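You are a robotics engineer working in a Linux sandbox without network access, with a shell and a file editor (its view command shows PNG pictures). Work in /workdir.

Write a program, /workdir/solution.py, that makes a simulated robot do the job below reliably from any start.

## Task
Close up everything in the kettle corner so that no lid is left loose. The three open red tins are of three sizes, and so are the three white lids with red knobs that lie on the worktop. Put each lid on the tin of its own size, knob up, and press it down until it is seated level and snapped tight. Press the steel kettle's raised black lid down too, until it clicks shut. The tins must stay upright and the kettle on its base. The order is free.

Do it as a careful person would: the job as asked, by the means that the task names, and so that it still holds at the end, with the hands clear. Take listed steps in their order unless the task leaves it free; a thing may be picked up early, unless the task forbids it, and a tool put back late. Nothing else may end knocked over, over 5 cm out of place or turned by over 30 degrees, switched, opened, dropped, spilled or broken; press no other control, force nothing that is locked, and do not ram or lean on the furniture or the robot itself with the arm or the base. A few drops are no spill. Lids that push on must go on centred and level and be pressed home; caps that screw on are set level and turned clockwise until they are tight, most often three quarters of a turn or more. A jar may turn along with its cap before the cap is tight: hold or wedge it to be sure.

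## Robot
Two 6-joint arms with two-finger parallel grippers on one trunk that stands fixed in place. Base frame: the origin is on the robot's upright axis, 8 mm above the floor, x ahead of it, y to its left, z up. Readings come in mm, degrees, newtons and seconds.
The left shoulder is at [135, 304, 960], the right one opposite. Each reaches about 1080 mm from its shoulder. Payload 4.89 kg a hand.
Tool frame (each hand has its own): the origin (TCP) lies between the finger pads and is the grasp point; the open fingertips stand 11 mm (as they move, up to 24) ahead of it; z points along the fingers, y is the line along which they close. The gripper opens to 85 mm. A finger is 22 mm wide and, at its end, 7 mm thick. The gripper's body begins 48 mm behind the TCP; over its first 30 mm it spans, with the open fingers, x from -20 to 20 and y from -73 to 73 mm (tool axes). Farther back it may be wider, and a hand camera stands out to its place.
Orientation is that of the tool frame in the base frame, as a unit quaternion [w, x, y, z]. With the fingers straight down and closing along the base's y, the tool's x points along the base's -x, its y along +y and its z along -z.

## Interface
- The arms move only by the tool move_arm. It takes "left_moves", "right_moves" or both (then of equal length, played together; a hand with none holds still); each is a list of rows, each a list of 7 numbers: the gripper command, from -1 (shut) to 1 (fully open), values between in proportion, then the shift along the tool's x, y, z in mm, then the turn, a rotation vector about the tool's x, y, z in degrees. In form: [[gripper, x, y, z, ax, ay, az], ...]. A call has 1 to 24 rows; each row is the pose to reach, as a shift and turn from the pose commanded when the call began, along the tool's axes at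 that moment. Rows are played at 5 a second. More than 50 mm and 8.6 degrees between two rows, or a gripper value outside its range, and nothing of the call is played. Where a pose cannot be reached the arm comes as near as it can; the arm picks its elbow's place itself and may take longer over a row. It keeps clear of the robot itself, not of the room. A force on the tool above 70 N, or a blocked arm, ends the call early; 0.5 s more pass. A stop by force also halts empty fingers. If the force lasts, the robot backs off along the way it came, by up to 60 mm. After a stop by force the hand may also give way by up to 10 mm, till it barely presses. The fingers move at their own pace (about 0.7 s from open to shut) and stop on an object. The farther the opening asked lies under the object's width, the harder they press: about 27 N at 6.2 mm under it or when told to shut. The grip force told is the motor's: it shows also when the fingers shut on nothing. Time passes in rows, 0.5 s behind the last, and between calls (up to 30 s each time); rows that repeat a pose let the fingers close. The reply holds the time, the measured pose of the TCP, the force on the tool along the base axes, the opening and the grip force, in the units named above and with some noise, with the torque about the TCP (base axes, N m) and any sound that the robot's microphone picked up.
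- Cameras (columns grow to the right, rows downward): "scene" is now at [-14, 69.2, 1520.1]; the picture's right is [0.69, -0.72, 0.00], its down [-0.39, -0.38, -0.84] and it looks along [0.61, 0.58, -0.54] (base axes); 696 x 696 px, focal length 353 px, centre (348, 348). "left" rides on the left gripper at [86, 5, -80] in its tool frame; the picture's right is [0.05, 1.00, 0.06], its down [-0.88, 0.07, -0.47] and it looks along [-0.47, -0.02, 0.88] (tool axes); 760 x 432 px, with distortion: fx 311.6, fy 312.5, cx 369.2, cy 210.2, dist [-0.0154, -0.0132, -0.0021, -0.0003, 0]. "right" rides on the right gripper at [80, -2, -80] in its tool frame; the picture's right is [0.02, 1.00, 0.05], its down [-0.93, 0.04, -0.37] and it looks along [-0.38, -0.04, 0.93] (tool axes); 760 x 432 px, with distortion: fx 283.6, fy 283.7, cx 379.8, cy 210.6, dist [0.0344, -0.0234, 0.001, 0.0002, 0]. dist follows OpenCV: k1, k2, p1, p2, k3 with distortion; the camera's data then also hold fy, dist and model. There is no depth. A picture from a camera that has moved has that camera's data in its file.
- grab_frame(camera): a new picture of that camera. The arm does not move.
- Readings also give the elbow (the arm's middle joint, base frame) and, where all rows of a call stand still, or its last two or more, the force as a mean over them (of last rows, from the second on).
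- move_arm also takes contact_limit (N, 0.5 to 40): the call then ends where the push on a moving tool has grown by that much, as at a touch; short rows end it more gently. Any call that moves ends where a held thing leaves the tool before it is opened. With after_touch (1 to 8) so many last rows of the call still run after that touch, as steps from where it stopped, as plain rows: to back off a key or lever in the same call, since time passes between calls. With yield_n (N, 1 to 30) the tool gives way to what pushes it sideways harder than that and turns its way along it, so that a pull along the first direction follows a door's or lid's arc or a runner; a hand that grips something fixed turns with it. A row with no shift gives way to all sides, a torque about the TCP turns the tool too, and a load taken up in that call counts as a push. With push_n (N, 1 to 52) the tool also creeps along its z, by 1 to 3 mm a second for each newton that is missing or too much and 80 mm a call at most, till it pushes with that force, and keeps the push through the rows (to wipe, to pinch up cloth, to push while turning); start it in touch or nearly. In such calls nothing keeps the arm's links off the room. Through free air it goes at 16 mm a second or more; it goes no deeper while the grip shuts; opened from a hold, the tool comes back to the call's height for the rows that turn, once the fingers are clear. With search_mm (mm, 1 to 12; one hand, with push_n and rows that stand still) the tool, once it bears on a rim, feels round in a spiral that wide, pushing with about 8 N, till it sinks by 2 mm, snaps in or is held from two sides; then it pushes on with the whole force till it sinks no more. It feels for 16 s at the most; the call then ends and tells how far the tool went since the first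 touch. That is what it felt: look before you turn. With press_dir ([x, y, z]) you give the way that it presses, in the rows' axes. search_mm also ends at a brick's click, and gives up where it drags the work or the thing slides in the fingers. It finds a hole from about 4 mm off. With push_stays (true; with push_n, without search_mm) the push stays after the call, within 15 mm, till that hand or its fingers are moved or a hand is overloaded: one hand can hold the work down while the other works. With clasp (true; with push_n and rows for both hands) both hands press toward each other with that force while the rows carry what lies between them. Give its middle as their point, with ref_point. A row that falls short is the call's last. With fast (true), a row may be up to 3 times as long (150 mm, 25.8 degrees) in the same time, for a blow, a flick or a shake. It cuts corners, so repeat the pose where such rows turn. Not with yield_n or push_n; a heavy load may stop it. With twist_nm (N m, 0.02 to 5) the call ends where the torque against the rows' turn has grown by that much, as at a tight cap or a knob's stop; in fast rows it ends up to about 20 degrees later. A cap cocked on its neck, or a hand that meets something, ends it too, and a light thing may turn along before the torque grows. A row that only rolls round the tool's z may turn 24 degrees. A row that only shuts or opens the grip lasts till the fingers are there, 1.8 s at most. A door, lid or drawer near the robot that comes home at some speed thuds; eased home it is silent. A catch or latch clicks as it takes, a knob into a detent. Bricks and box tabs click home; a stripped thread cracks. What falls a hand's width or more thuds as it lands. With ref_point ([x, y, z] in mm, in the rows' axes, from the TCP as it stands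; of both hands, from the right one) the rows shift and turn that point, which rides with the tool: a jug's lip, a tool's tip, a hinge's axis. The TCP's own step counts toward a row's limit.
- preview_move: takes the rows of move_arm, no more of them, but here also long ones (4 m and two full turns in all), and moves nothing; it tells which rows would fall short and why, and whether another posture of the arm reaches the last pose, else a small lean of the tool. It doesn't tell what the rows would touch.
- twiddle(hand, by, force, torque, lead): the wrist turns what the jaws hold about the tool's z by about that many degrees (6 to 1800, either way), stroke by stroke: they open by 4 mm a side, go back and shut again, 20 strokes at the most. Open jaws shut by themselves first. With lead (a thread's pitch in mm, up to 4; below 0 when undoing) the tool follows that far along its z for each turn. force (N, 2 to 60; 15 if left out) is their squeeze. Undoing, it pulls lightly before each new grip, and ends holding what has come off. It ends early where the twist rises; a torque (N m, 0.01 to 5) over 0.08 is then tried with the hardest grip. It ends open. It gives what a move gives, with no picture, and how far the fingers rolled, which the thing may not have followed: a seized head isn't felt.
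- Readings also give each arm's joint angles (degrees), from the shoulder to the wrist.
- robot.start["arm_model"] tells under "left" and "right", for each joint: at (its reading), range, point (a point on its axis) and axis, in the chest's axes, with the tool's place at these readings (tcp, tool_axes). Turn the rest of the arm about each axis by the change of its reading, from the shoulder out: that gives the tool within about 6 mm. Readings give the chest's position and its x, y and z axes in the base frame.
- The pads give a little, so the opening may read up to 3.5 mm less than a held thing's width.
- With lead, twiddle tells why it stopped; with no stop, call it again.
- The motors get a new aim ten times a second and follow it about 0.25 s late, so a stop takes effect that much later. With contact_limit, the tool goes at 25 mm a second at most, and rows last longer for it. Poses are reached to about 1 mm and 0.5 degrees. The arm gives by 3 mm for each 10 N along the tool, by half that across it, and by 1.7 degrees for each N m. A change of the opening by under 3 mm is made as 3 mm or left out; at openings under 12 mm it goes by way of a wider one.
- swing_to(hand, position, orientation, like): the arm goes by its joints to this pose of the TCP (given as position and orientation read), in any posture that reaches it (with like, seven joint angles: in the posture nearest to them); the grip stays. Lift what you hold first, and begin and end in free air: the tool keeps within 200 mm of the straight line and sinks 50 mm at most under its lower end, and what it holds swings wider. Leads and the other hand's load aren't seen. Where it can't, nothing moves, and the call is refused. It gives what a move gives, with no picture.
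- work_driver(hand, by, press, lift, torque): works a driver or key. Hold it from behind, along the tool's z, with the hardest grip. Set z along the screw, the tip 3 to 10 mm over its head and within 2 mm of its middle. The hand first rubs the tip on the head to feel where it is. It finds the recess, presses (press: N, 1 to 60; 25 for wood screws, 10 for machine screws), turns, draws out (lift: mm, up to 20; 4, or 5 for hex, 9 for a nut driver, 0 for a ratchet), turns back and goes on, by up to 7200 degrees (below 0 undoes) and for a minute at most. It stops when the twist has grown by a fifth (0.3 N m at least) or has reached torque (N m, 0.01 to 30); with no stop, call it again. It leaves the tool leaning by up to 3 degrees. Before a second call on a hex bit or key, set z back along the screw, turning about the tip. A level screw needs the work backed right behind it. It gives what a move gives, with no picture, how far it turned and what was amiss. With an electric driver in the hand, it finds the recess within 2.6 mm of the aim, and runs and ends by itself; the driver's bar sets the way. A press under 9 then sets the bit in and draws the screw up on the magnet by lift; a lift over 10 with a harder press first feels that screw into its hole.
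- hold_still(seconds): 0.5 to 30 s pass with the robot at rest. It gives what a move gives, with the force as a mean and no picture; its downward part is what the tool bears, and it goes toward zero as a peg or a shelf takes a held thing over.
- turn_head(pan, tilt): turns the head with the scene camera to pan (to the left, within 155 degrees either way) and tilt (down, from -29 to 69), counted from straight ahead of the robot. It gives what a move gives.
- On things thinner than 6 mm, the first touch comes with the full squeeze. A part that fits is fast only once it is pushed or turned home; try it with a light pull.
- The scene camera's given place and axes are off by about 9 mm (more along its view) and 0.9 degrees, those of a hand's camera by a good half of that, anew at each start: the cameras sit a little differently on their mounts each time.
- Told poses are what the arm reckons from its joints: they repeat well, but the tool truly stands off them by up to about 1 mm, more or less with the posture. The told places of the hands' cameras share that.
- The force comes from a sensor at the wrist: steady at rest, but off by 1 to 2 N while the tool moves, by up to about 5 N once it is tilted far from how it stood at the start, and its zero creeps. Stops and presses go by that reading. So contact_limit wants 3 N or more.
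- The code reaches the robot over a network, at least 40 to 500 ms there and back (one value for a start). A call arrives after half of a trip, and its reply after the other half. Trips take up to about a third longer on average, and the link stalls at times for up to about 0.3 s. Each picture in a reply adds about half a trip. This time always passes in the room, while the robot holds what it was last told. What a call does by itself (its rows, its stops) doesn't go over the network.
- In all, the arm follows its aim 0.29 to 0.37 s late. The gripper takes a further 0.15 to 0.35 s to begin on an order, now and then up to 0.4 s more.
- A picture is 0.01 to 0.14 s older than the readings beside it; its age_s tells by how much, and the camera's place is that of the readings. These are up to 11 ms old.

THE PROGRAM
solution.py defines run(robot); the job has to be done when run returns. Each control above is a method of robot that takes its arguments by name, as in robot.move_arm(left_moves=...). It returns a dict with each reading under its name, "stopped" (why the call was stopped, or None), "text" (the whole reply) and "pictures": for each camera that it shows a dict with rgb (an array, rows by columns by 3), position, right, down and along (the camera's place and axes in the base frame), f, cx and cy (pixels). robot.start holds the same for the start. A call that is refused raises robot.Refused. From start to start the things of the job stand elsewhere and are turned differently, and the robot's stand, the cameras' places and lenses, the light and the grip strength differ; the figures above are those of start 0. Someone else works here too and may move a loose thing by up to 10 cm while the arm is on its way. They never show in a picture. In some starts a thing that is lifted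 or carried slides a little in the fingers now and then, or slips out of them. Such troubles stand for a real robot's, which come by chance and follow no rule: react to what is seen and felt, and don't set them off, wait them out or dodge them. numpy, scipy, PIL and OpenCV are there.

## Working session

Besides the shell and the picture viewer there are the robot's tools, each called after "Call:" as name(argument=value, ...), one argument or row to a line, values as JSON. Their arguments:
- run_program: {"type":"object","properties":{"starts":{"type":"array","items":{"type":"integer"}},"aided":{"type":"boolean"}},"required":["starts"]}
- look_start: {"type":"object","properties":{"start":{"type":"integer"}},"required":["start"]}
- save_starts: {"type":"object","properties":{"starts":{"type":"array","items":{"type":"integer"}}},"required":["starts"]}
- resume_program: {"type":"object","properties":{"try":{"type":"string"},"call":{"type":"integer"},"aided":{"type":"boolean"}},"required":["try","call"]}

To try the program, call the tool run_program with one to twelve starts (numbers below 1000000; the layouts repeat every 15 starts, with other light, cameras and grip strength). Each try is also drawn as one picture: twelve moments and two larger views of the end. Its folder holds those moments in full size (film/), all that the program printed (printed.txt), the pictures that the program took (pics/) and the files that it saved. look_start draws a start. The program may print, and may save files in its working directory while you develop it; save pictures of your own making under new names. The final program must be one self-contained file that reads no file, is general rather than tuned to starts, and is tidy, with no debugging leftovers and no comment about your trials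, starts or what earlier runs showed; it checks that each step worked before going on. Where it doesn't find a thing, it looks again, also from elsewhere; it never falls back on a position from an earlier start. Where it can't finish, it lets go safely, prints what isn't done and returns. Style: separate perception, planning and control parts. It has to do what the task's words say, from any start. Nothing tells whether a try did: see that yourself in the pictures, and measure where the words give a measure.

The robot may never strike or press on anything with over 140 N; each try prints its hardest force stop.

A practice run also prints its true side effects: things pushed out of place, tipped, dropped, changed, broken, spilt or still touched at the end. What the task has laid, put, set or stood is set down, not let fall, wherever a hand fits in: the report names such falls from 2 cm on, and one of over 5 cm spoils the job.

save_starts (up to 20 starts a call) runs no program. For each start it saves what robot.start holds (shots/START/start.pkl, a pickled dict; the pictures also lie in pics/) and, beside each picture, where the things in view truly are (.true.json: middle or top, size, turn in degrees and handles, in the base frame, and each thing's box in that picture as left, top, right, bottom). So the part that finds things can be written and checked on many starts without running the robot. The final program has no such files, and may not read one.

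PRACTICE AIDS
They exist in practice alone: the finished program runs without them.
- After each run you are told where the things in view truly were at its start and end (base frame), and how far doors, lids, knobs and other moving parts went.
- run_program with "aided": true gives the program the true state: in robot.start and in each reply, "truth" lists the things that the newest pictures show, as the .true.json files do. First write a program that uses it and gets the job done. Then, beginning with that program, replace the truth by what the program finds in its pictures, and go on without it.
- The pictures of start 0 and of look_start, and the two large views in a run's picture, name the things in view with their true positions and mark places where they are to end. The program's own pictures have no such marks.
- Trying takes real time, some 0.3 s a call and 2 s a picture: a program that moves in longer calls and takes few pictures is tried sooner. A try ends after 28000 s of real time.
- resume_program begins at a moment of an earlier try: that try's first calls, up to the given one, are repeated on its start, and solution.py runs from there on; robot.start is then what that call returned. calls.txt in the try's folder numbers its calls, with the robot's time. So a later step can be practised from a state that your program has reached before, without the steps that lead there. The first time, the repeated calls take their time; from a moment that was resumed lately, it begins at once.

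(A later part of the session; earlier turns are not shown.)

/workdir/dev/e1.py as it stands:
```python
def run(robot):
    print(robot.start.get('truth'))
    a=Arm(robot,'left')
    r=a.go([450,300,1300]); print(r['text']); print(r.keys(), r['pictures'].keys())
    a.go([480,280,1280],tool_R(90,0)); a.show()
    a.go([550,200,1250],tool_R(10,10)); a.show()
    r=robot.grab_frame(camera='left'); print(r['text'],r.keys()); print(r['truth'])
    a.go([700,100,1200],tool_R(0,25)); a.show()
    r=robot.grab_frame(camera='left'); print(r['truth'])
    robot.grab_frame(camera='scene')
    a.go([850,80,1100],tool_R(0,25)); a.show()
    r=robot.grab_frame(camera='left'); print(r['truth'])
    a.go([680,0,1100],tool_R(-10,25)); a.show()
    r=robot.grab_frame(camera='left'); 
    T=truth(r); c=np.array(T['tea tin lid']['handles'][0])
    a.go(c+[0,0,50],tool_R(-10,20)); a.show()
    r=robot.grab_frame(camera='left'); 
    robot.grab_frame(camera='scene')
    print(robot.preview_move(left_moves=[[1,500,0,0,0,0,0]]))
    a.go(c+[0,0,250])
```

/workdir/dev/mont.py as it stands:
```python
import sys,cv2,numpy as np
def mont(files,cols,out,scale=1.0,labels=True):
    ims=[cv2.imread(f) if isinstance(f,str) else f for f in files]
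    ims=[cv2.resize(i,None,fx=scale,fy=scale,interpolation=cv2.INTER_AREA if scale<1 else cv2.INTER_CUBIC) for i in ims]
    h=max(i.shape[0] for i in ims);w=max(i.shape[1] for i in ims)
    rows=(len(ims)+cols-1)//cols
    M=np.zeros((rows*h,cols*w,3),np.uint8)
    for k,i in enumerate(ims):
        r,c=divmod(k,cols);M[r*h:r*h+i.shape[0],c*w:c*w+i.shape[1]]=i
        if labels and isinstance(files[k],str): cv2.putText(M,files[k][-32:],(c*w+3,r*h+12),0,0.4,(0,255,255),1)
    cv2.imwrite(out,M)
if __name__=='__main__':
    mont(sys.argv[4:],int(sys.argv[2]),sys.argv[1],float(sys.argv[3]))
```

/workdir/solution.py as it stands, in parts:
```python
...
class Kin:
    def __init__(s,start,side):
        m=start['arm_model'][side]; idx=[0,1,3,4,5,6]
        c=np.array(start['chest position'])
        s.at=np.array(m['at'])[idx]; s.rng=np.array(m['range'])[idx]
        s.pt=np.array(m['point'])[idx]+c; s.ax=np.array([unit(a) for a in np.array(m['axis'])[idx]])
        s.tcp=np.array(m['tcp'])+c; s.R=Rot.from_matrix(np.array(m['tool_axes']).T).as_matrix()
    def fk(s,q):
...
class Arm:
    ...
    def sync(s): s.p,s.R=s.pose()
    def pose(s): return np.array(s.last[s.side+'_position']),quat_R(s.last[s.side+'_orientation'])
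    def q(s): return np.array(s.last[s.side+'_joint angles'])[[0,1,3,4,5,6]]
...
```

```bash
cd /workdir; sed -E 's/ M \[[^]]*\]//' runs/004_start1/printed.txt | cut -c1-260
```

```text
 t 12.4 p [707.9, -15.6, 1136.7] F [0.9, -0.1, 0.2] op 85.2 0.0 q [26.1, 27.1, 0.0, 66.1, 117.0, 96.8, -165.2] stop False []
100 every row is in reach [  26.16046403   46.59659945   34.10386115  104.8315253    96.75216381
 -165.28640667]
120 every row is in reach [  26.17172367   52.81942671   22.62031871   99.56929168   96.75680215
 -165.27602342]
140 left hand would fall short: row 1 (row 1: joint 3 at its end (1 is at the shoulder); short by 4.0 mm and 0.0 degrees; no clear posture reaches the last pose from here; it does with the tool turned by [-5.0, -30.0, 0.0] degrees about the base axes) None
160 left hand would fall short: row 1 (row 1: joint 3 at its end (1 is at the shoulder); short by 26.0 mm and 0.0 degrees; no clear posture reaches the last pose from here; it does with the tool turned by [-5.0, -30.0, 0.0] degrees about the base axes) None
180 left hand would fall short: row 1 (row 1: joint 3 at its end (1 is at the shoulder); short by 49.0 mm and 0.0 degrees; no clear posture reaches the last pose from here) None
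200 left hand would fall short: row 1 (row 1: joint 3 at its end (1 is at the shoulder); short by 71.0 mm and 0.0 degrees; no clear posture reaches the last pose from here) None
 t 15.1 p [827.9, -75.4, 1137.2] F [0.6, -0.4, -0.2] op 85.2 0.0 q [26.2, 53.4, 0.0, 21.2, 98.5, 96.7, -165.1] stop False []
0
right_joint angles: [-14.0, -12.9, 0.0, 80.8, 67.9, 90.1, 75.8]
right_elbow: [-30.0, -390.0, 1374.1]
left joints allow a turn about the tool's z of: [10.0, -340.0]
chest position: [0.1, -0.1, 960.1]
chest axes: [[1.0, 0.0, 0.0], [0.0, 1.0, 0.0001], [0.0, -0.0001, 1.0]]
head pan, tilt: [-8.4, 22.7]
 t 16.7 p [827.8, -75.2, 1137.2] F [0.4, -0.4, 0.1] op 45.2 0.0 q [26.2, 52.7, 0.0, 22.9, 99.9, 96.9, -165.1] stop False []
 t 18.3 p [708.0, -15.3, 1137.3] F [0.9, -1.1, -0.3] op 45.2 0.0 q [26.2, 26.8, 0.0, 66.9, 118.2, 96.8, -165.2] stop False []
 t 19.9 p [708.0, -15.4, 997.0] F [0.7, -0.4, 0.7] op 45.2 0.1 q [26.2, 31.3, 0.0, 81.0, 136.6, 96.9, -165.2] stop False []
down t 22.6 p [702.7, -14.7, 949.9] F [0.9, -0.2, 0.5] op 45.2 0.1 q [26.3, 33.4, 0.0, 85.1, 142.8, 96.9, -165.1] stop False []
grip t 24.3 p [702.8, -14.7, 950.0] F [1.1, -0.5, 0.4] op 23.1 33.7 q [26.3, 33.4, 0.0, 85.0, 142.8, 96.9, -165.1] stop False []
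up t 25.9 p [703.0, -14.5, 1079.6] F [1.1, -0.4, -0.3] op 23.1 33.5 q [26.3, 27.4, 0.0, 74.4, 126.0, 96.9, -165.1] stop False []
over 10 t 27.7 p [798.3, -106.7, 1066.9] F [1.0, -0.2, -0.2] op 23.1 34.2 q [29.2, 49.0, 0.0, 40.0, 113.0, 98.1, -162.5] stop False []
([803.0, -108.0, 1047.0], 0, None)
push t 32.6 p [797.7, -106.1, 1053.7] F [3.2, -0.6, 34.9] op 23.1 33.5 q [29.3, 48.2, 0.0, 44.4, 118.1, 98.5, -162.4] stop False []
([803.0, -108.0, 1035.0], 0, None) ([803.0, -118.0, 969.0], 0, None)
over 8 t 34.7 p [798.2, -106.4, 1053.9] F [1.8, 3.8, 13.9] op 23.1 33.2 q [29.1, 49.7, 0.0, 40.2, 112.8, 97.9, -162.5] stop False []
([803.0, -108.0, 1035.0], 0, None)
push t 38.5 p [799.1, -108.2, 1053.5] F [5.8, 1.2, 34.2] op 23.1 33.8 q [29.2, 49.7, 0.0, 40.5, 113.6, 98.0, -162.3] stop False []
([804.0, -110.0, 1035.0], 0, None) ([803.0, -118.0, 969.0], 0, None)
over 6.5 t 40.5 p [799.1, -108.4, 1053.6] F [3.9, 3.0, 13.1] op 23.1 33.7 q [29.1, 50.0, 0.0, 39.6, 112.4, 97.7, -162.4] stop False []
([804.0, -110.0, 1035.0], 0, None)
push t 44.2 p [798.2, -109.6, 1053.7] F [6.5, 0.9, 35.3] op 23.1 34.0 q [29.3, 49.6, 0.0, 41.0, 114.3, 98.0, -162.4] stop False []
([803.0, -111.0, 1035.0], 0, None) ([803.0, -118.0, 969.0], 0, None)
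over 5 t 46.2 p [798.5, -109.9, 1053.8] F [1.6, 4.5, 14.8] op 23.1 34.1 q [29.3, 50.0, 0.0, 39.7, 112.8, 97.8, -162.6] stop False []
([803.0, -111.0, 1035.0], 0, None)
push t 50.1 p [798.0, -111.2, 1053.7] F [3.7, -0.6, 34.6] op 23.1 33.6 q [29.3, 50.0, 0.0, 40.0, 113.3, 97.8, -162.5] stop False []
([803.0, -113.0, 1035.0], 0, None) ([803.0, -118.0, 969.0], 0, None)
over 4 t 52.1 p [798.1, -111.3, 1053.8] F [-1.5, 3.8, 15.2] op 23.1 33.6 q [29.4, 50.2, 0.0, 39.3, 112.5, 97.9, -162.4] stop False []
([803.0, -113.0, 1035.0], 0, None)
push t 56.0 p [797.8, -112.1, 1053.5] F [4.2, -2.5, 34.8] op 23.1 34.1 q [29.5, 49.8, 0.0, 40.5, 114.1, 98.1, -162.2] stop False []
([803.0, -114.0, 1035.0], 0, None) ([803.0, -118.0, 969.0], 0, None)
over 3 t 58.0 p [797.9, -112.2, 1053.6] F [-0.7, 2.3, 15.5] op 23.1 33.6 q [29.5, 50.3, 0.0, 39.3, 112.7, 98.0, -162.2] stop False []
([803.0, -114.0, 1035.0], 0, None)
push t 61.8 p [798.4, -113.4, 1053.6] F [3.8, -1.4, 33.5] op 23.1 34.0 q [29.5, 50.4, 0.0, 39.3, 113.0, 98.0, -162.1] stop False []
([803.0, -115.0, 1035.0], 0, None) ([803.0, -119.0, 969.0], 0, None)
over 2 t 63.8 p [798.6, -113.5, 1053.7] F [-1.3, 4.5, 15.8] op 23.1 34.0 q [29.5, 50.6, 0.0, 38.7, 112.3, 97.9, -162.4] stop False []
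([804.0, -115.0, 1035.0], 0, None)
push t 67.6 p [798.3, -114.4, 1053.7] F [1.1, -0.5, 33.8] op 23.1 33.9 q [29.6, 50.2, 0.0, 39.7, 113.7, 98.0, -162.3] stop False ['heard: snap']
([803.0, -116.0, 1035.0], 0, None) ([803.0, -119.0, 969.0], 0, None)
{'stopped': None, 'time': 67.6, "left joints allow a turn about the tool's z of": [10.0, -330.0], 'chest position': [-0.8, 0.1, 960.1], 'chest axes': [[1.0, 0.0, 0.0009], [0.0, 1.0, -0.0001], [-0.0009, 0.0001, 1.0]], 'head pan, tilt': [-8.4, 22.7], 'heard': 's
open t 70.0 p [798.4, -114.8, 1053.8] F [0.9, -0.3, 0.3] op 45.6 0.0 q [29.6, 50.1, 0.0, 40.0, 113.8, 98.0, -162.2] stop False []
up t 71.2 p [800.0, -115.0, 1090.6] F [1.1, -0.1, 0.4] op 45.6 0.0 q [29.5, 52.1, 0.0, 30.1, 104.7, 97.9, -162.3] stop False []
wait t 72.2 p [800.1, -115.2, 1091.1] F [0.7, -0.5, 0.1] op 45.6 0.0 q [29.5, 52.1, 0.0, 30.1, 104.7, 97.9, -162.3] stop False []
 t 83.0 p [799.8, -249.1, 1298.7] F [-0.9, -0.7, 0.0] op 0.0 27.3 q [-3.7, 12.5, 0.0, 83.3, 153.4, 69.6, 167.4] stop False []
 t 85.0 p [863.5, -147.7, 1269.3] F [-0.8, -0.4, 0.6] op 0.0 27.7 q [6.2, 25.6, 0.0, 70.1, 154.9, 78.0, 172.8] stop False []
 t 86.2 p [922.8, -117.6, 1229.4] F [-1.4, -0.8, 0.0] op 0.0 27.3 q [8.1, 36.2, 0.0, 59.4, 154.9, 79.7, 173.8] stop False []
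82 t 88.2 p [937.2, -140.2, 1226.0] F [-1.1, -0.3, 0.3] op 0.0 27.0 q [6.1, 37.3, 0.0, 58.2, 154.7, 78.0, 172.8] stop False []
([971.0, -167.0, 1197.0], None, 82.0)
70 t 89.6 p [945.7, -155.2, 1229.2] F [-0.7, -0.2, 0.1] op 0.0 28.1 q [4.8, 37.8, 0.0, 56.7, 153.6, 76.9, 172.1] stop False []
([996.0, -209.0, 1144.0], None, 2.9)
60 t 90.8 p [953.1, -167.0, 1230.3] F [-1.4, -0.3, 0.1] op 0.0 27.7 q [3.8, 38.5, 0.0, 55.5, 152.9, 76.0, 171.6] stop False []
([996.0, -209.0, 1144.0], None, 2.9)
50 t 92.0 p [960.7, -178.7, 1228.7] F [-1.2, -0.6, 0.3] op 0.0 27.5 q [2.9, 39.2, 0.0, 54.5, 152.6, 75.2, 171.1] stop False []
([996.0, -209.0, 1144.0], None, 2.9)
40 t 93.2 p [967.9, -190.4, 1224.5] F [-0.8, -0.5, 0.7] op 0.0 27.3 q [1.9, 40.0, 0.0, 53.8, 152.5, 74.3, 170.5] stop False []
([996.0, -209.0, 1144.0], None, 2.9)
55 t 95.1 p [957.1, -172.9, 1229.5] F [-0.8, -0.7, 0.3] op 0.0 27.0 q [3.4, 38.8, 0.0, 55.0, 152.8, 75.6, 171.4] stop False []
([996.0, -209.0, 1144.0], None, 2.9)
55 t 96.1 p [957.0, -172.9, 1229.6] F [-0.9, -0.7, 0.5] op 0.0 27.7 q [3.3, 38.8, 0.0, 55.0, 152.8, 75.6, 171.3] stop False []
([996.0, -209.0, 1144.0], None, 2.9)
40 t 97.5 p [967.7, -190.6, 1224.5] F [-0.4, -0.4, 0.5] op 0.0 27.2 q [1.9, 39.9, 0.0, 53.9, 152.5, 74.3, 170.5] stop False []
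([996.0, -209.0, 1144.0], None, 2.9)
30 t 98.7 p [974.3, -201.6, 1218.5] F [-1.0, -0.2, 0.3] op 0.0 27.0 q [1.0, 40.6, 0.0, 53.6, 152.8, 73.6, 170.1] stop False []
([996.0, -209.0, 1144.0], None, 2.9)
20 t 99.9 p [980.2, -210.8, 1209.5] F [-0.9, -0.9, 0.6] op 0.0 27.4 q [0.3, 41.4, 0.0, 53.4, 153.3, 73.0, 169.7] stop False []
([996.0, -209.0, 1144.0], None, 2.9)
10 t 101.2 p [985.0, -219.1, 1199.5] F [-0.9, -0.5, 0.2] op 0.0 27.7 q [-0.4, 42.1, 0.0, 53.8, 154.3, 72.4, 169.3] stop False []
([996.0, -209.0, 1144.0], None, 2.9)
25 t 102.5 p [977.4, -206.5, 1213.8] F [-1.2, -0.5, -0.1] op 0.0 27.5 q [0.6, 41.0, 0.0, 53.6, 153.0, 73.3, 169.9] stop False []
([996.0, -209.0, 1144.0], None, 2.9)
10 t 104.0 p [985.0, -219.9, 1199.1] F [-1.4, -1.2, 0.4] op 0.0 27.2 q [-0.4, 42.0, 0.0, 53.9, 154.3, 72.4, 169.3] stop False []
([996.0, -209.0, 1144.0], None, 2.9)
touch t 105.9 p [984.9, -219.8, 1192.9] F [-0.5, -0.1, 2.3] op 0.0 27.6 q [-0.4, 42.1, 0.0, 54.7, 155.3, 72.3, 169.3] stop True ['stopped in row 7 (right hand): the force on the tool changed by as much as was asked; the ']
([996.0, -209.0, 1144.0], None, 2.6)
push10 t 108.3 p [985.0, -220.6, 1190.5] F [1.0, -2.3, 8.2] op 0.0 24.2 q [-0.4, 42.2, 0.0, 55.3, 156.4, 72.5, 169.3] stop False ['heard: click']
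([996.0, -209.0, 1142.0], None, 0.5)
 t 110.2 p [955.9, -219.5, 1265.8] F [-0.7, -1.0, 0.4] op 0.0 27.6 q [-0.4, 36.6, 0.0, 53.3, 148.2, 72.4, 169.3] stop False []
([996.0, -209.0, 1141.0], None, -0.0)
```

```bash
cd /workdir
cat > dev/core0.py <<'E'
import pickle
from dataclasses import dataclass, replace
import cv2
import numpy as np
from scipy.spatial.transform import Rotation
UP = np.array([0.0, 0.0, 1.0])
def unit(v):
    v=np.asarray(v,float); return v/np.linalg.norm(v)
def level(deg): 
    return np.array([np.cos(np.radians(deg)),np.sin(np.radians(deg)),0.0])
def bearing(v): return np.degrees(np.arctan2(v[1],v[0]))
@dataclass(frozen=True)
class Pose:
    p: np.ndarray
    heading: float
    lean: float
    @property
    def axes(self):
        c,s=np.cos(np.radians(self.lean)),np.sin(np.radians(self.lean))
        x=c*level(self.heading)+s*UP; z=s*level(self.heading)-c*UP
        return np.column_stack([x,level(self.heading-90),z])
    def shifted(self,v): return replace(self,p=self.p+v)
class ArmModel:
    def __init__(self,start,side):
        m=start['arm_model'][side]; pts=np.array(m['point']); n=unit(m['axis'][1]); z=np.array(m['tool_axes'][2])
        self.base=pts[0]+start['chest position']
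        self.sides=(pts[[1,3,5]]-pts[0])@n
        self.upper=np.linalg.norm(np.cross(pts[3]-pts[1],n)); self.fore=np.linalg.norm(np.cross(pts[4]-pts[3],n))
        self.wrist=np.linalg.norm(np.cross(m['tcp']-pts[5],z)); self.hand=(m['tcp']-pts[5])@z
    def solve(self,pose):
        x,_,z=pose.axes.T
        W=pose.p-self.hand*z; d=W-self.base
        th=bearing(d)-np.degrees(np.arcsin(self.sides[2]/np.hypot(*d[:2])))
        out,n=level(th),level(th+90); a=unit(np.cross(z,n))
        e=d-self.wrist*a; u,v=e@out,e[2]
        c=(u*u+v*v-self.upper**2-self.fore**2)/(2*self.upper*self.fore)
        if c>0.94: return None
        roll=np.degrees(np.arctan2(np.cross(x,a)@z,x@a)); roll+=360*round((pose.heading-th-roll)/360)
        return th,np.degrees(np.arccos(c)),roll
class Hand:
    def __init__(s,robot,side):
        s.r=robot;s.side=side;s.last=robot.start;s.grip=1.0;s.sync();s.pose=Pose(s.p,180,0);s.model=ArmModel(robot.start,side)
    def sync(s):
        q=s.last[s.side+'_orientation']
        s.p,s.R=np.array(s.last[s.side+'_position']),Rotation.from_quat([*q[1:],q[0]]).as_matrix()
    def go(s,g):
        a=s.pose
        n=int(max(1,np.ceil(np.linalg.norm(g.p-a.p)/45),np.ceil(np.hypot(g.heading-a.heading,g.lean-a.lean)/8)))
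        P=[Pose(a.p+(g.p-a.p)*t,a.heading+(g.heading-a.heading)*t,a.lean+(g.lean-a.lean)*t) for t in np.arange(1,n+1)/n]
        for i in range(0,n,24):
            ch=P[i:i+24]
            rows=[[s.grip,*(s.R.T@(q.p-s.p)).tolist(),*Rotation.from_matrix(s.R.T@q.axes).as_rotvec(degrees=True).tolist()] for q in ch]
            s.last=s.r.move_arm(**{s.side+'_moves':rows}); s.p,s.R=ch[-1].p,ch[-1].axes
        s.pose=g
        e=np.linalg.norm(s.last[s.side+'_position']-g.p)
        if e>2 or s.last['stopped']: print('SHORT',s.side,e,s.last['stopped'],g,s.model.solve(g),s.last[s.side+'_joint angles'])
def run(robot):
    T={}; D=[]
    def note(r): 
        for t in r.get('truth',[]): T[t['name']]=t
    note(robot.start)
    H={k:Hand(robot,k) for k in('left','right')}
    C=np.mean([T[n+' tin']['centre'] for n in('salt','tea','sugar')],0); C[2]=900
    def park(h): h.go(Pose(np.array([350,np.sign(h.model.base[1])*340,1330.]),90,0))
    order=sorted(H.values(),key=lambda h:np.linalg.norm(h.model.base-C))
    for h in order[::-1]: park(h)
    def shot(cam,tag):
        r=robot.grab_frame(camera=cam); note(r)
        D.append(dict(tag=tag,cam=cam,pic=r['pictures'][cam],truth=dict(T),now=r['truth'],read={k:v for k,v in H.get(cam,order[0]).last.items() if k.startswith(cam)}))
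    shot('scene','scene')
    for h in order:
        if np.linalg.norm(h.model.base-C)>1000: continue
        b=bearing(C-h.model.base)
        for k,(side,back,rel,lean) in enumerate([(-140,120,100,25),(140,120,60,20),(0,100,20,42),(-140,150,35,65),(140,150,20,65)]):
            g=Pose(C+side*level(b+90)-back*level(b)+410*UP,b+rel,lean)
            while h.model.solve(g) is None: g=g.shifted(-10*level(bearing(g.p-h.model.base)))
            while h.model.solve(g) and h.model.solve(g)[2]<14: g=replace(g,heading=g.heading+3)
            while h.model.solve(g) is None: g=g.shifted(-10*level(bearing(g.p-h.model.base)))
            h.go(g); shot(h.side,'s%d'%k)
        park(h)
    for d in D: d['pic']['rgb']=cv2.imencode('.png',d['pic']['rgb'])[1]
    pickle.dump(D,open('data.pkl','wb'))
E
cp dev/core0.py solution.py
```

```text
(no output)
```

Call:
run_program(
  starts=[0,2],
  aided=true,
)

```text
start 0: the program ran to its end; ended at 20 s after 14 calls; force stops 0; side effects: none; picture: runs/005_start0/film.png
truly, at the start (base frame, mm): tea tin middle [538.0, 609.0, 954.0], turned -130.0 degrees; salt tin middle [347.0, 777.0, 947.0], turned 172.0 degrees; sugar tin middle [621.0, 402.0, 962.0], turned 73.0 degrees; kettle lid middle [671.0, 744.0, 1183.0], turned to 82.0 degrees (shut 0.0, open 82.0); tea tin lid middle [389.0, 619.0, 916.0], turned -159.0 degrees; sugar tin lid middle [520.0, 484.0, 916.0], turned -95.0 degrees
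truly, at the end (base frame, mm): tea tin middle [538.0, 609.0, 954.0], turned -130.0 degrees; salt tin middle [347.0, 777.0, 947.0], turned 172.0 degrees; sugar tin middle [621.0, 402.0, 962.0], turned 73.0 degrees; kettle lid middle [671.0, 744.0, 1183.0], turned to 82.0 degrees (shut 0.0, open 82.0)
truly, parts that move: kettle lid turns from 0 (shut) to 82 (open) degrees: 82 at the start, 82 to 82 on the way, 82 at the end; front right hob knob turns from 0 (shut) to 180 (open) degrees: 0 at the start, 0 to 0 on the way, 0 at the end
SHORT left 9.397412949452903 None Pose(p=array([ 414.50584312,  410.40697074, 1310.        ]), heading=np.float64(56.73432891345029), lean=65) (np.float64(-13.245113671183407), np.float64(115.39549037383823), np.float64(49.23246545880073)) [10.8, -28.9, 0.0, 115.2, 123.8, 145.9, -132.9]
SHORT left 10.912805218911519 None Pose(p=array([ 310.82089587,  670.50201435, 1310.        ]), heading=np.float64(80.7343289134503), lean=65) (np.float64(46.90906746176478), np.float64(123.8575421350021), np.float64(15.811495100432074)) [-49.6, -38.7, 0.0, 123.7, 145.1, 117.6, -165.6]
SHORT left 10.6141415102683 None Pose(p=array([ 350.,  340., 1330.]), heading=90, lean=0) (np.float64(11.066984544114042), np.float64(78.02603009327674), np.float64(78.93301545588596)) [-13.9, -21.5, 0.0, 77.2, 54.7, 89.3, -104.3]

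start 2: the program ran to its end; ended at 34 s after 25 calls; force stops 0; side effects: none; picture: runs/005_start2/film.png
truly, at the start (base frame, mm): tea tin middle [823.0, -69.0, 953.0], turned 175.0 degrees; salt tin middle [800.0, 173.0, 945.0], turned 87.0 degrees; sugar tin middle [657.0, -371.0, 960.0], turned -23.0 degrees; kettle lid middle [992.0, -112.0, 1181.0], turned to 82.0 degrees (shut 0.0, open 82.0)
truly, at the end (base frame, mm): tea tin middle [823.0, -69.0, 953.0], turned 175.0 degrees; salt tin middle [800.0, 173.0, 945.0], turned 87.0 degrees; sugar tin middle [657.0, -371.0, 960.0], turned -23.0 degrees; kettle lid middle [992.0, -112.0, 1181.0], turned to 82.0 degrees (shut 0.0, open 82.0)
truly, parts that move: kettle lid turns from 0 (shut) to 82 (open) degrees: 82 at the start, 82 to 82 on the way, 82 at the end; coffee maker lid turns from 0 (shut) to 95 (open) degrees: -0 at the start, -0 to -0 on the way, -0 at the end
```

```bash
cd /workdir; ls runs/005_start0 runs/005_start0/pics; cat runs/005_start0/calls.txt; python3 dev/mont.py dev/a.png 3 0.8 $(ls runs/005_start0/pics/*left.png | tail -n +2)  $(ls runs/005_start2/pics/*{left,right}.png | grep -v 000_)
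python3 - <<'E'
import pickle
for d in pickle.load(open('runs/005_start0/data.pkl','rb')): print(d['tag'],d['read'],[t['name'] for t in d['now']])
E
```

```text
runs/005_start0:
calls.txt
data.pkl
film
film.png
pics
printed.txt
solution.py

runs/005_start0/pics:
000_left.json
000_left.png
000_right.json
000_right.png
000_scene.json
000_scene.png
004_scene.json
004_scene.png
006_left.json
006_left.png
008_left.json
008_left.png
011_left.json
011_left.png
013_left.json
013_left.png
015_left.json
015_left.png
1 3.4 s move_arm
2 6.5 s move_arm
3 6.6 s grab_frame
4 8.6 s move_arm
5 8.7 s grab_frame
6 10.9 s move_arm
7 11.0 s grab_frame
8 13.0 s move_arm
9 13.1 s grab_frame
10 14.8 s move_arm
11 14.8 s grab_frame
12 17.1 s move_arm
13 17.2 s grab_frame
14 19.9 s move_arm
scene {} ['tea tin', 'salt tin', 'sugar tin', 'kettle lid']
s0 {'left_position': [441.6, 421.5, 1310.0], 'left_orientation': [-0.188, 0.476, 0.853, 0.103], 'left_ft_force': [-0.6, 0.6, -1.2], 'left_moment': [-0.01, -0.05, 0.0], 'left_opening': 85.3, 'left_grasp_force': 0.1, 'left_joint angles': [-6.6, -4.1, 0.0, 69.2, 53.8, 112.3, -62.7], 'left_elbow': [31.0, 410.1, 1384.0], "left joints allow a turn about the tool's z of": [110.0, -230.0]} ['tea tin', 'salt tin', 'sugar tin', 'kettle lid', 'sugar tin lid']
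s1 {'left_position': [338.7, 681.9, 1310.0], 'left_orientation': [-0.111, 0.745, 0.644, 0.13], 'left_ft_force': [0.1, 0.7, -0.2], 'left_moment': [-0.07, -0.01, 0.01], 'left_opening': 85.3, 'left_grasp_force': 0.3, 'left_joint angles': [-58.8, -22.5, 0.0, 89.4, 85.2, 97.5, -158.3], 'left_elbow': [-18.0, 277.0, 1352.9], "left joints allow a turn about the tool's z of": [10.0, -330.0]} ['tea tin', 'salt tin', 'sugar tin', 'kettle lid', 'tea tin lid']
s2 {'left_position': [409.1, 558.7, 1310.1], 'left_orientation': [-0.161, 0.833, 0.422, 0.319], 'left_ft_force': [0.7, -0.5, -0.4], 'left_moment': [0.08, 0.04, 0.1], 'left_opening': 85.3, 'left_grasp_force': 0.0, 'left_joint angles': [-33.8, -33.8, 0.0, 107.1, 113.4, 103.1, -164.9], 'left_elbow': [-132.9, 282.0, 1313.1], "left joints allow a turn about the tool's z of": [10.0, -340.0]} ['tea tin', 'salt tin', 'sugar tin', 'kettle lid', 'tea tin lid', 'sugar tin lid']
s3 {'left_position': [414.3, 419.8, 1310.2], 'left_orientation': [-0.25, 0.748, 0.404, 0.463], 'left_ft_force': [1.5, -0.4, 0.0], 'left_moment': [0.04, 0.07, 0.18], 'left_opening': 85.3, 'left_grasp_force': 0.1, 'left_joint angles': [10.8, -28.9, 0.0, 115.2, 123.8, 145.9, -132.9], 'left_elbow': [-143.0, 452.1, 1332.1], 'left hand out of reach, approached as far as the arm can': "row 4 (row 4: the arm would meet the robot's body; short by 9.0 mm and 1.0 degrees)", "left joints allow a turn about the tool's z of": [40.0, -300.0]} ['tea tin', 'salt tin', 'sugar tin', 'kettle lid', 'sugar tin lid']
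s4 {'left_position': [310.6, 680.3, 1305.2], 'left_orientation': [-0.344, 0.649, 0.547, 0.401], 'left_ft_force': [0.1, 0.0, -0.6], 'left_moment': [0.11, -0.04, 0.01], 'left_opening': 85.3, 'left_grasp_force': 0.2, 'left_joint angles': [-49.6, -38.7, 0.0, 123.7, 145.1, 117.6, -165.6], 'left_elbow': [-106.9, 213.1, 1291.9], "left joints allow a turn about the tool's z of": [10.0, -340.0]} ['tea tin', 'salt tin', 'sugar tin', 'kettle lid', 'tea tin lid', 'front right hob knob']
```

View /workdir/dev/a.png

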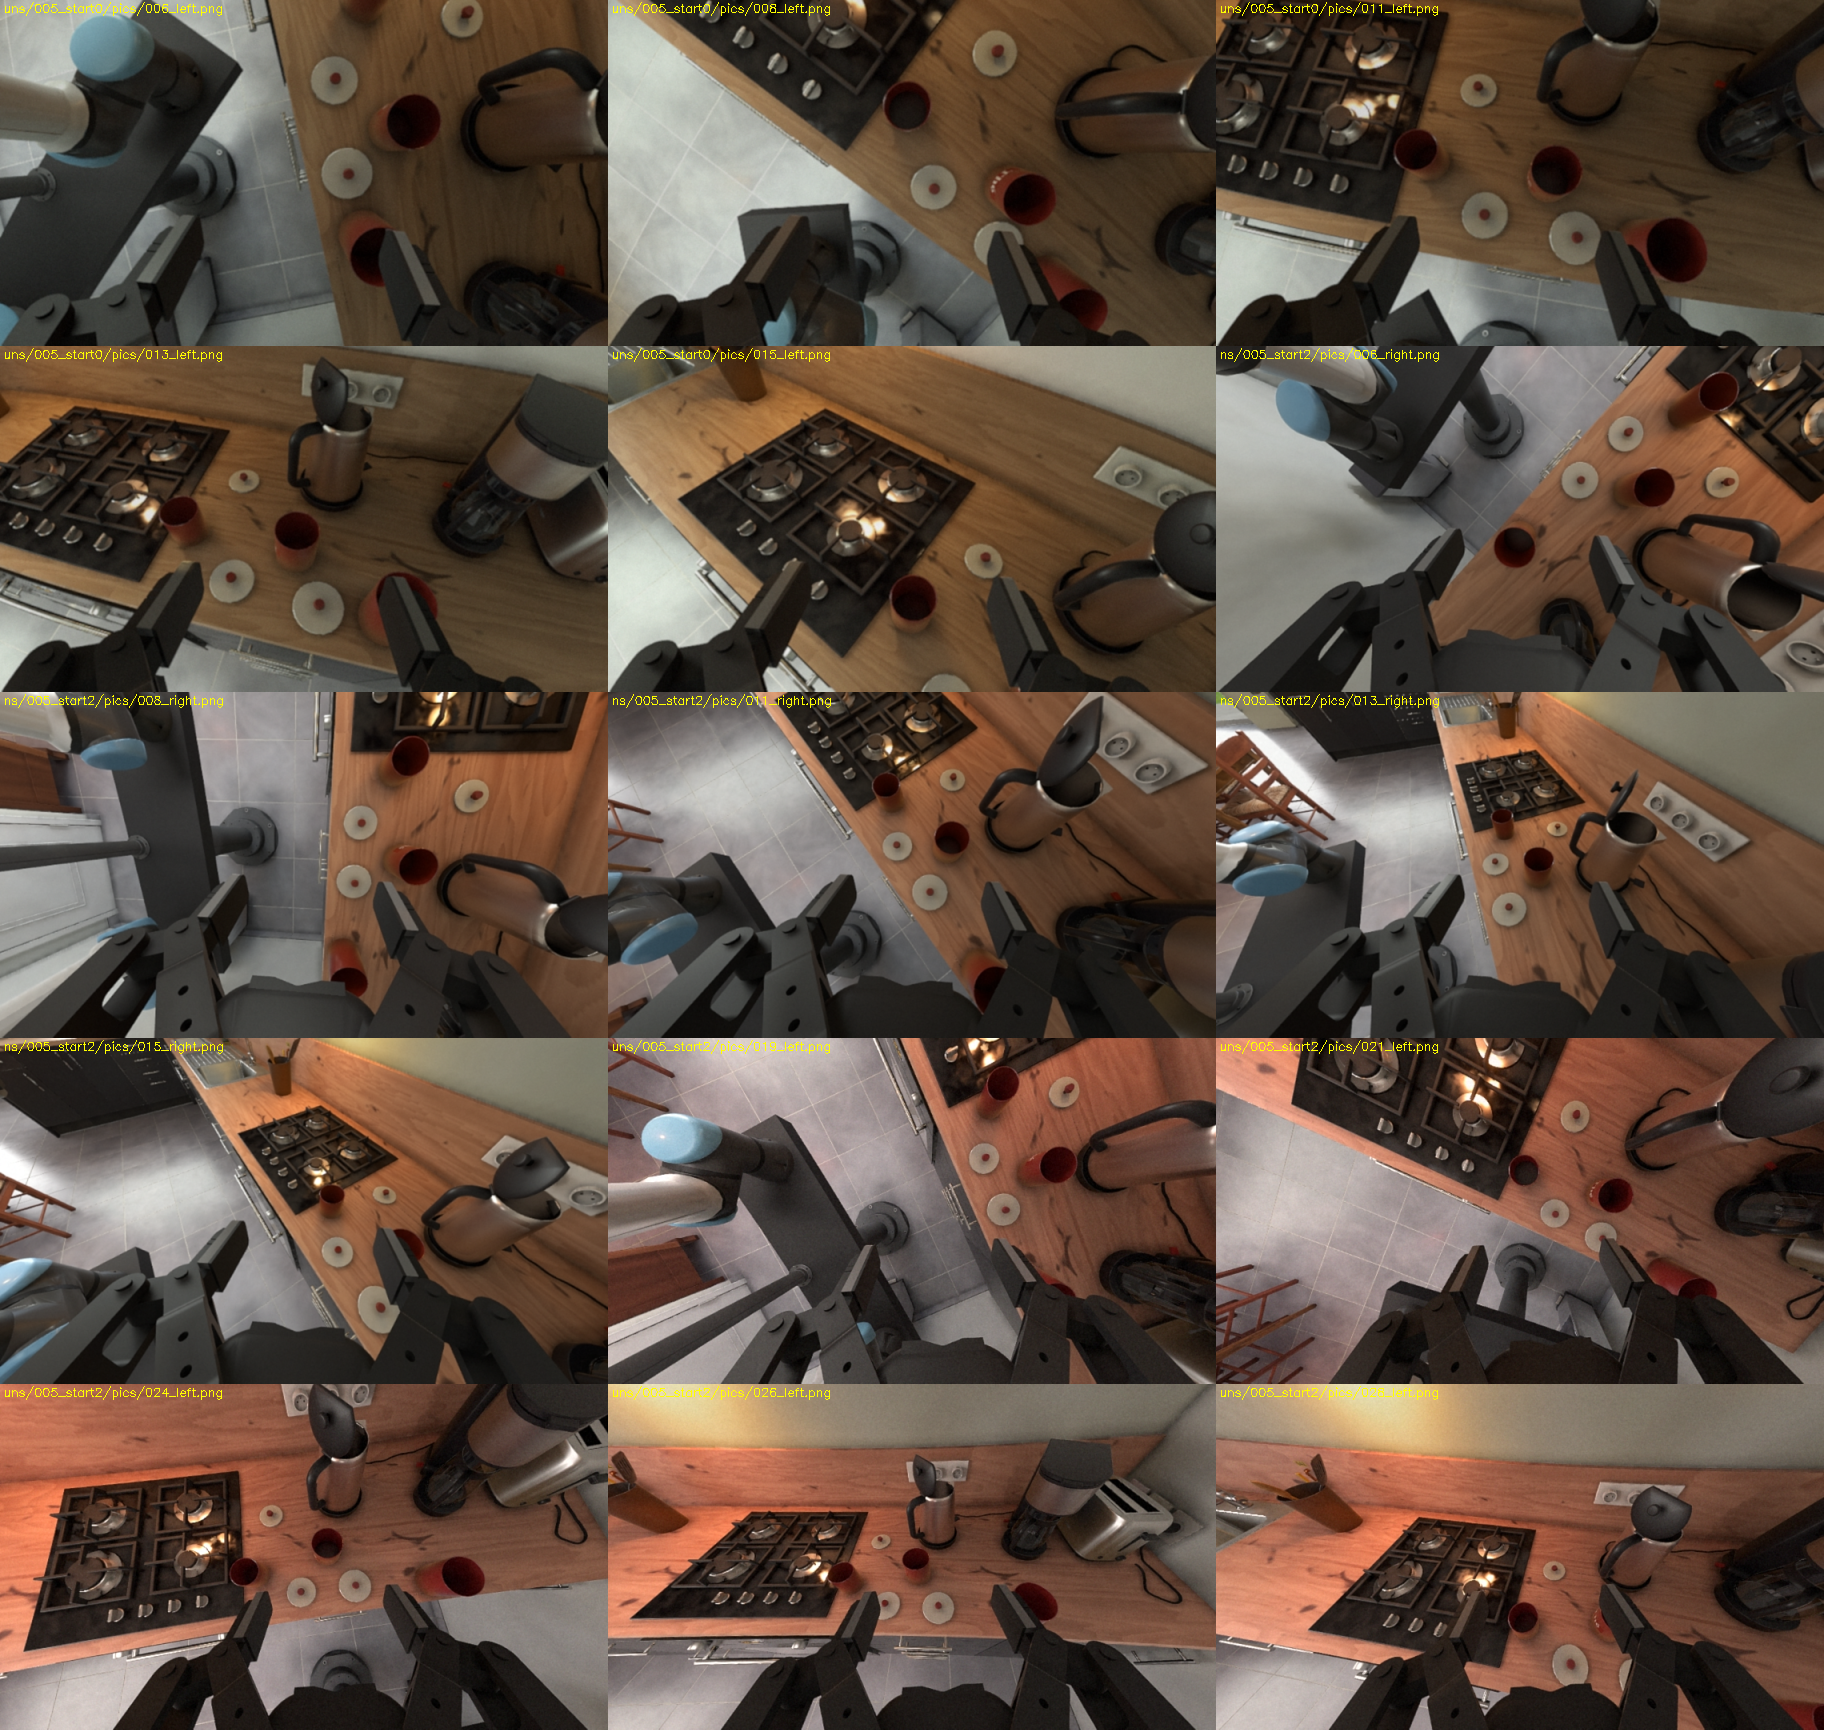

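```bash
cd /workdir; cat > dev/p1.py <<'E'
import cv2, json, numpy as np
from scipy.spatial.transform import Rotation
class View:
    def __init__(self, picture):
        self.rgb = np.asarray(picture["rgb"], np.float32)
        self.position = np.array(picture["position"], float)
        axes = np.column_stack([picture[k] for k in ("right", "down", "along")])
        self.axes = Rotation.from_matrix(axes).as_matrix()
        self.focal = np.array([picture["f"], picture.get("fy", picture["f"])])
        self.centre = np.array([picture["cx"], picture["cy"]])
        self.dist = np.array(picture.get("dist", np.zeros(5)), float)
    def project(self, points):
        local = (points - self.position) @ self.axes
        depth = np.maximum(local[..., 2], 1e-3)
        x, y = local[..., 0] / depth, local[..., 1] / depth
        k1, k2, p1, p2, k3 = self.dist
        r2 = x * x + y * y
        gain = 1 + r2 * (k1 + r2 * (k2 + r2 * k3))
        bent = np.stack([x * gain + 2 * p1 * x * y + p2 * (r2 + 2 * x * x),
                         y * gain + 2 * p2 * x * y + p1 * (r2 + 2 * y * y)], -1)
        return bent * self.focal + self.centre
    def colours(self, points):
        px=self.project(points).astype(np.float32)
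        return cv2.remap(self.rgb,px,None,cv2.INTER_CUBIC,borderValue=(np.nan,)*3)
def load(f):
    p=json.load(open(f[:-4]+'.json')); p['rgb']=cv2.imread(f)[...,::-1]; return p
E
python3 - <<'E'
import sys,pickle; sys.path.insert(0,'dev')
from p1 import *
out=[]
for f,c,r in [('runs/002_start1/pics/011_left.png',(803,-118,1021),45),('runs/002_start1/pics/011_left.png',(742,126,1006),40),('runs/002_start1/pics/013_left.png',(742,126,1006),40),('runs/002_start1/pics/013_left.png',(803,-118,1021),45),('runs/002_start1/pics/008_left.png',(742,126,1006),40),('runs/002_start1/pics/008_left.png',(803,-118,1021),45),('runs/005_start0/pics/011_left.png',(538,609,1007),45),('runs/005_start2/pics/024_left.png',(823,-69,1005),45)]:
    v=View(load(f)); g=np.arange(-70,70,1/3); X,Y=np.meshgrid(g,g)
    out.append(np.nan_to_num(v.colours(np.stack([c[0]-Y,c[1]-X,0*X+c[2]],-1)))[...,::-1]*1.4)
cv2.imwrite('dev/a.png',np.vstack([np.hstack(out[:4]),np.hstack(out[4:])]).clip(0,255).astype(np.uint8))
for i in range(20):
    s=pickle.load(open(f'shots/{i}/start.pkl','rb'))
    print([ (s['pictures'][k]['f'],*s['pictures'][k]['dist'][[0,1,4]].tolist()) for k in('left','right')])
E
```

```text
[(311.6, -0.0154, -0.0132, 0.0), (283.6, 0.0344, -0.0234, 0.0)]
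[(218.2, 0.0118, 0.0047, 0.0), (239.1, 0.032, 0.0021, 0.0)]
[(197.0, 0.0375, -0.0014, 0.0), (212.9, 0.0071, 0.0007, 0.0)]
[(294.9, -0.0148, -0.0119, 0.0), (282.1, -0.0233, -0.0073, 0.0)]
[(245.8, 0.0308, -0.013, 0.0), (228.8, 0.024, -0.009, 0.0)]
[(211.3, -0.028, 0.011, 0.0), (236.2, 0.0368, -0.0128, 0.0)]
[(267.1, -0.0273, -0.0018, 0.0), (238.1, 0.0203, 0.0005, 0.0)]
[(251.7, -0.0316, 0.0104, 0.0), (251.7, 0.0066, 0.0004, 0.0)]
[(237.5, 0.0453, -0.0119, 0.0), (235.5, 0.009, 0.0094, 0.0)]
[(227.3, -0.0268, 0.007, 0.0), (231.5, 0.0343, -0.0126, 0.0)]
[(259.0, 0.0376, -0.0186, 0.0), (209.8, 0.04, -0.0019, 0.0)]
[(316.0, -0.0152, -0.0163, 0.0), (199.1, 0.0263, -0.0009, 0.0)]
[(220.2, -0.0, 0.0003, 0.0), (259.6, 0.0139, -0.0123, 0.0)]
[(244.0, 0.0247, -0.0, 0.0), (209.5, 0.0227, -0.0021, 0.0)]
[(241.0, 0.036, -0.0146, 0.0), (253.2, 0.0415, -0.0176, 0.0)]
[(303.5, 0.0333, -0.0276, 0.0), (285.4, 0.0121, -0.0155, 0.0)]
[(256.1, 0.0063, -0.003, 0.0), (271.8, -0.0329, 0.0022, 0.0)]
[(239.5, -0.0185, 0.0146, 0.0), (312.8, 0.0036, -0.018, 0.0)]
[(222.3, 0.013, -0.0049, 0.0), (238.2, -0.026, 0.0253, 0.0)]
[(254.6, -0.0345, 0.0058, 0.0), (238.6, 0.019, -0.0085, 0.0)]
```

View /workdir/dev/a.png

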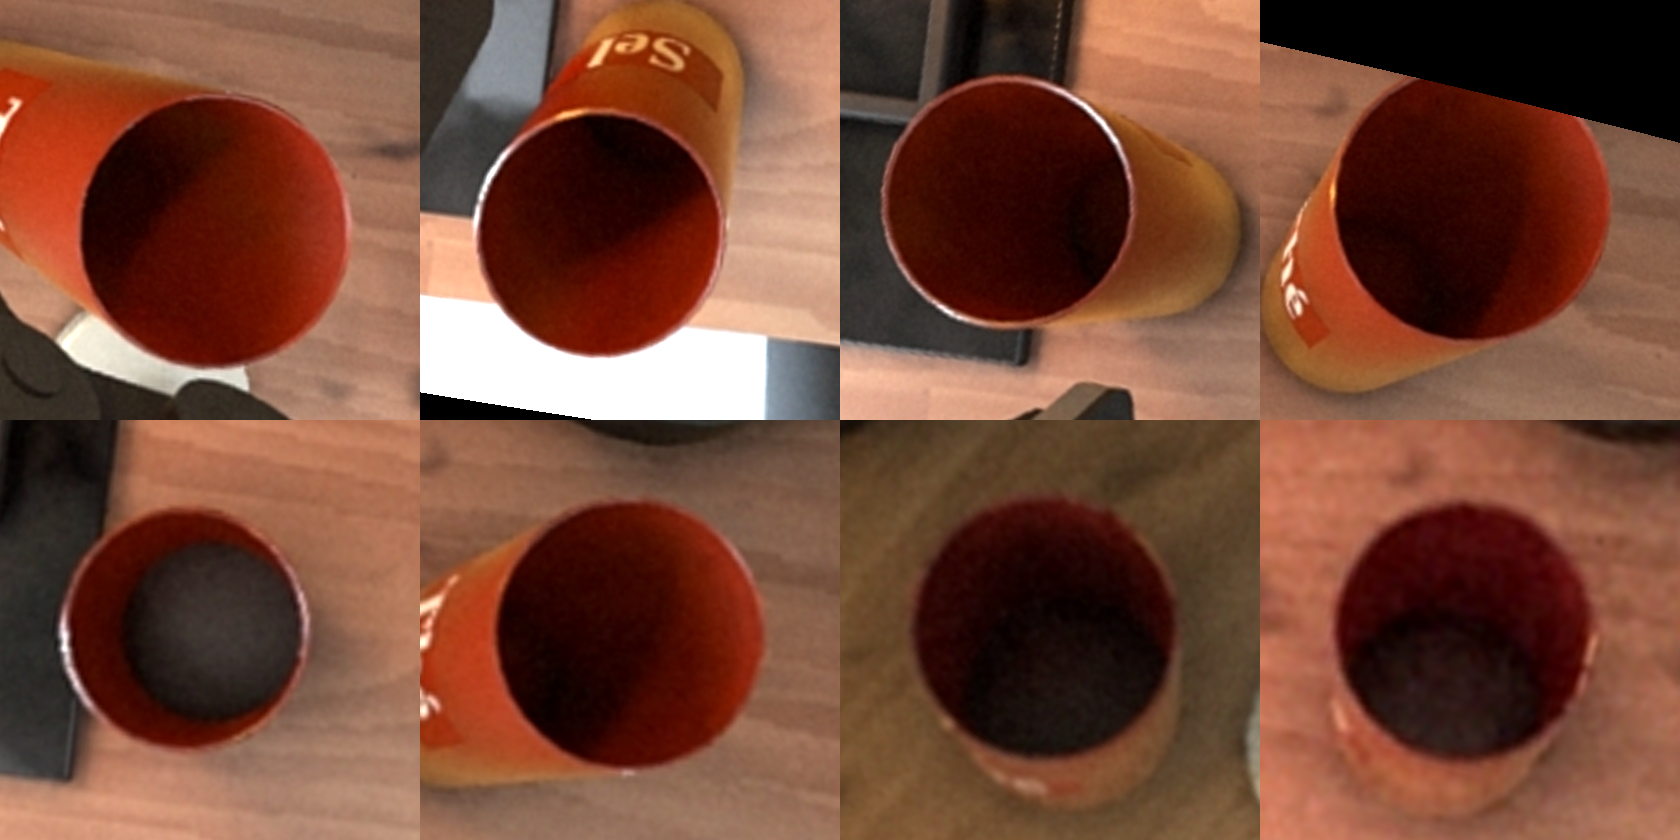

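```bash
cd /workdir; python3 - <<'E'
s=open('dev/core0.py').read()
i=s.index("    def park(h)")
s=s[:i]+'''    def park(h): h.go(Pose(np.array([350,np.sign(h.model.base[1])*340,1330.]),180-90*np.sign(h.model.base[1]),0))
    order=sorted(H.values(),key=lambda h:np.linalg.norm(h.model.base-C))
    for h in order[::-1]: park(h)
    def shot(cam,tag):
        r=robot.grab_frame(camera=cam); note(r)
        D.append(dict(tag=tag,cam=cam,pic=r['pictures'][cam],truth=dict(T),now=r['truth'],read={k:v for k,v in H.get(cam,order[0]).last.items() if k.startswith(cam)}))
    shot('scene','scene')
    def fix(h,g):
        for it in range(200):
            s=h.model.solve(g); sg=np.sign(h.model.base[1])
            if s is None: g=g.shifted(-10*level(bearing(g.p-h.model.base)))
            elif s[1]>112: g=g.shifted(10*level(bearing(g.p-h.model.base)))
            elif abs(s[2]-180)>166: g=replace(g,heading=g.heading+2*sg)
            else: break
        return g
    for h in order:
        if np.linalg.norm(h.model.base-C)>1000: continue
        b=bearing(C-h.model.base); sg=np.sign(h.model.base[1])
        pitch=np.degrees(np.arccos(-robot.start['pictures'][h.side]['along'][2]))
        for k,(side,back,rel,off) in enumerate([(-130,130,75,3),(-130,150,25,20),(0,100,15,8),(140,150,15,20),(0,200,15,30)]):
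            g=Pose(C+sg*side*level(b+90)-back*level(b)+410*UP,180+b-sg*(180-rel),pitch+off)
            h.go(fix(h,g)); shot(h.side,'s%d'%k)
        for n in ['salt tin','tea tin','sugar tin']:
            t=np.array(T[n]['centre']); t[2]=T[n]['foot_top_z'][1]
            if np.linalg.norm(h.model.base-t)>930: continue
            b=bearing(t-h.model.base); hd=180+b-sg*(180-22)
            h.go(fix(h,Pose(t-120*level(hd)+85*UP,hd,25))); shot(h.side,n)
        park(h)
    for d in D: d['pic']['rgb']=cv2.imencode('.png',d['pic']['rgb'])[1]
    pickle.dump(D,open('data.pkl','wb'))
'''
s=s.replace("if e>2 or s.last['stopped']: print(","if e>2 or s.last['stopped']: s.sync();print(")
open('dev/core0.py','w').write(s)
E
cp dev/core0.py solution.py
```

```text
(no output)
```

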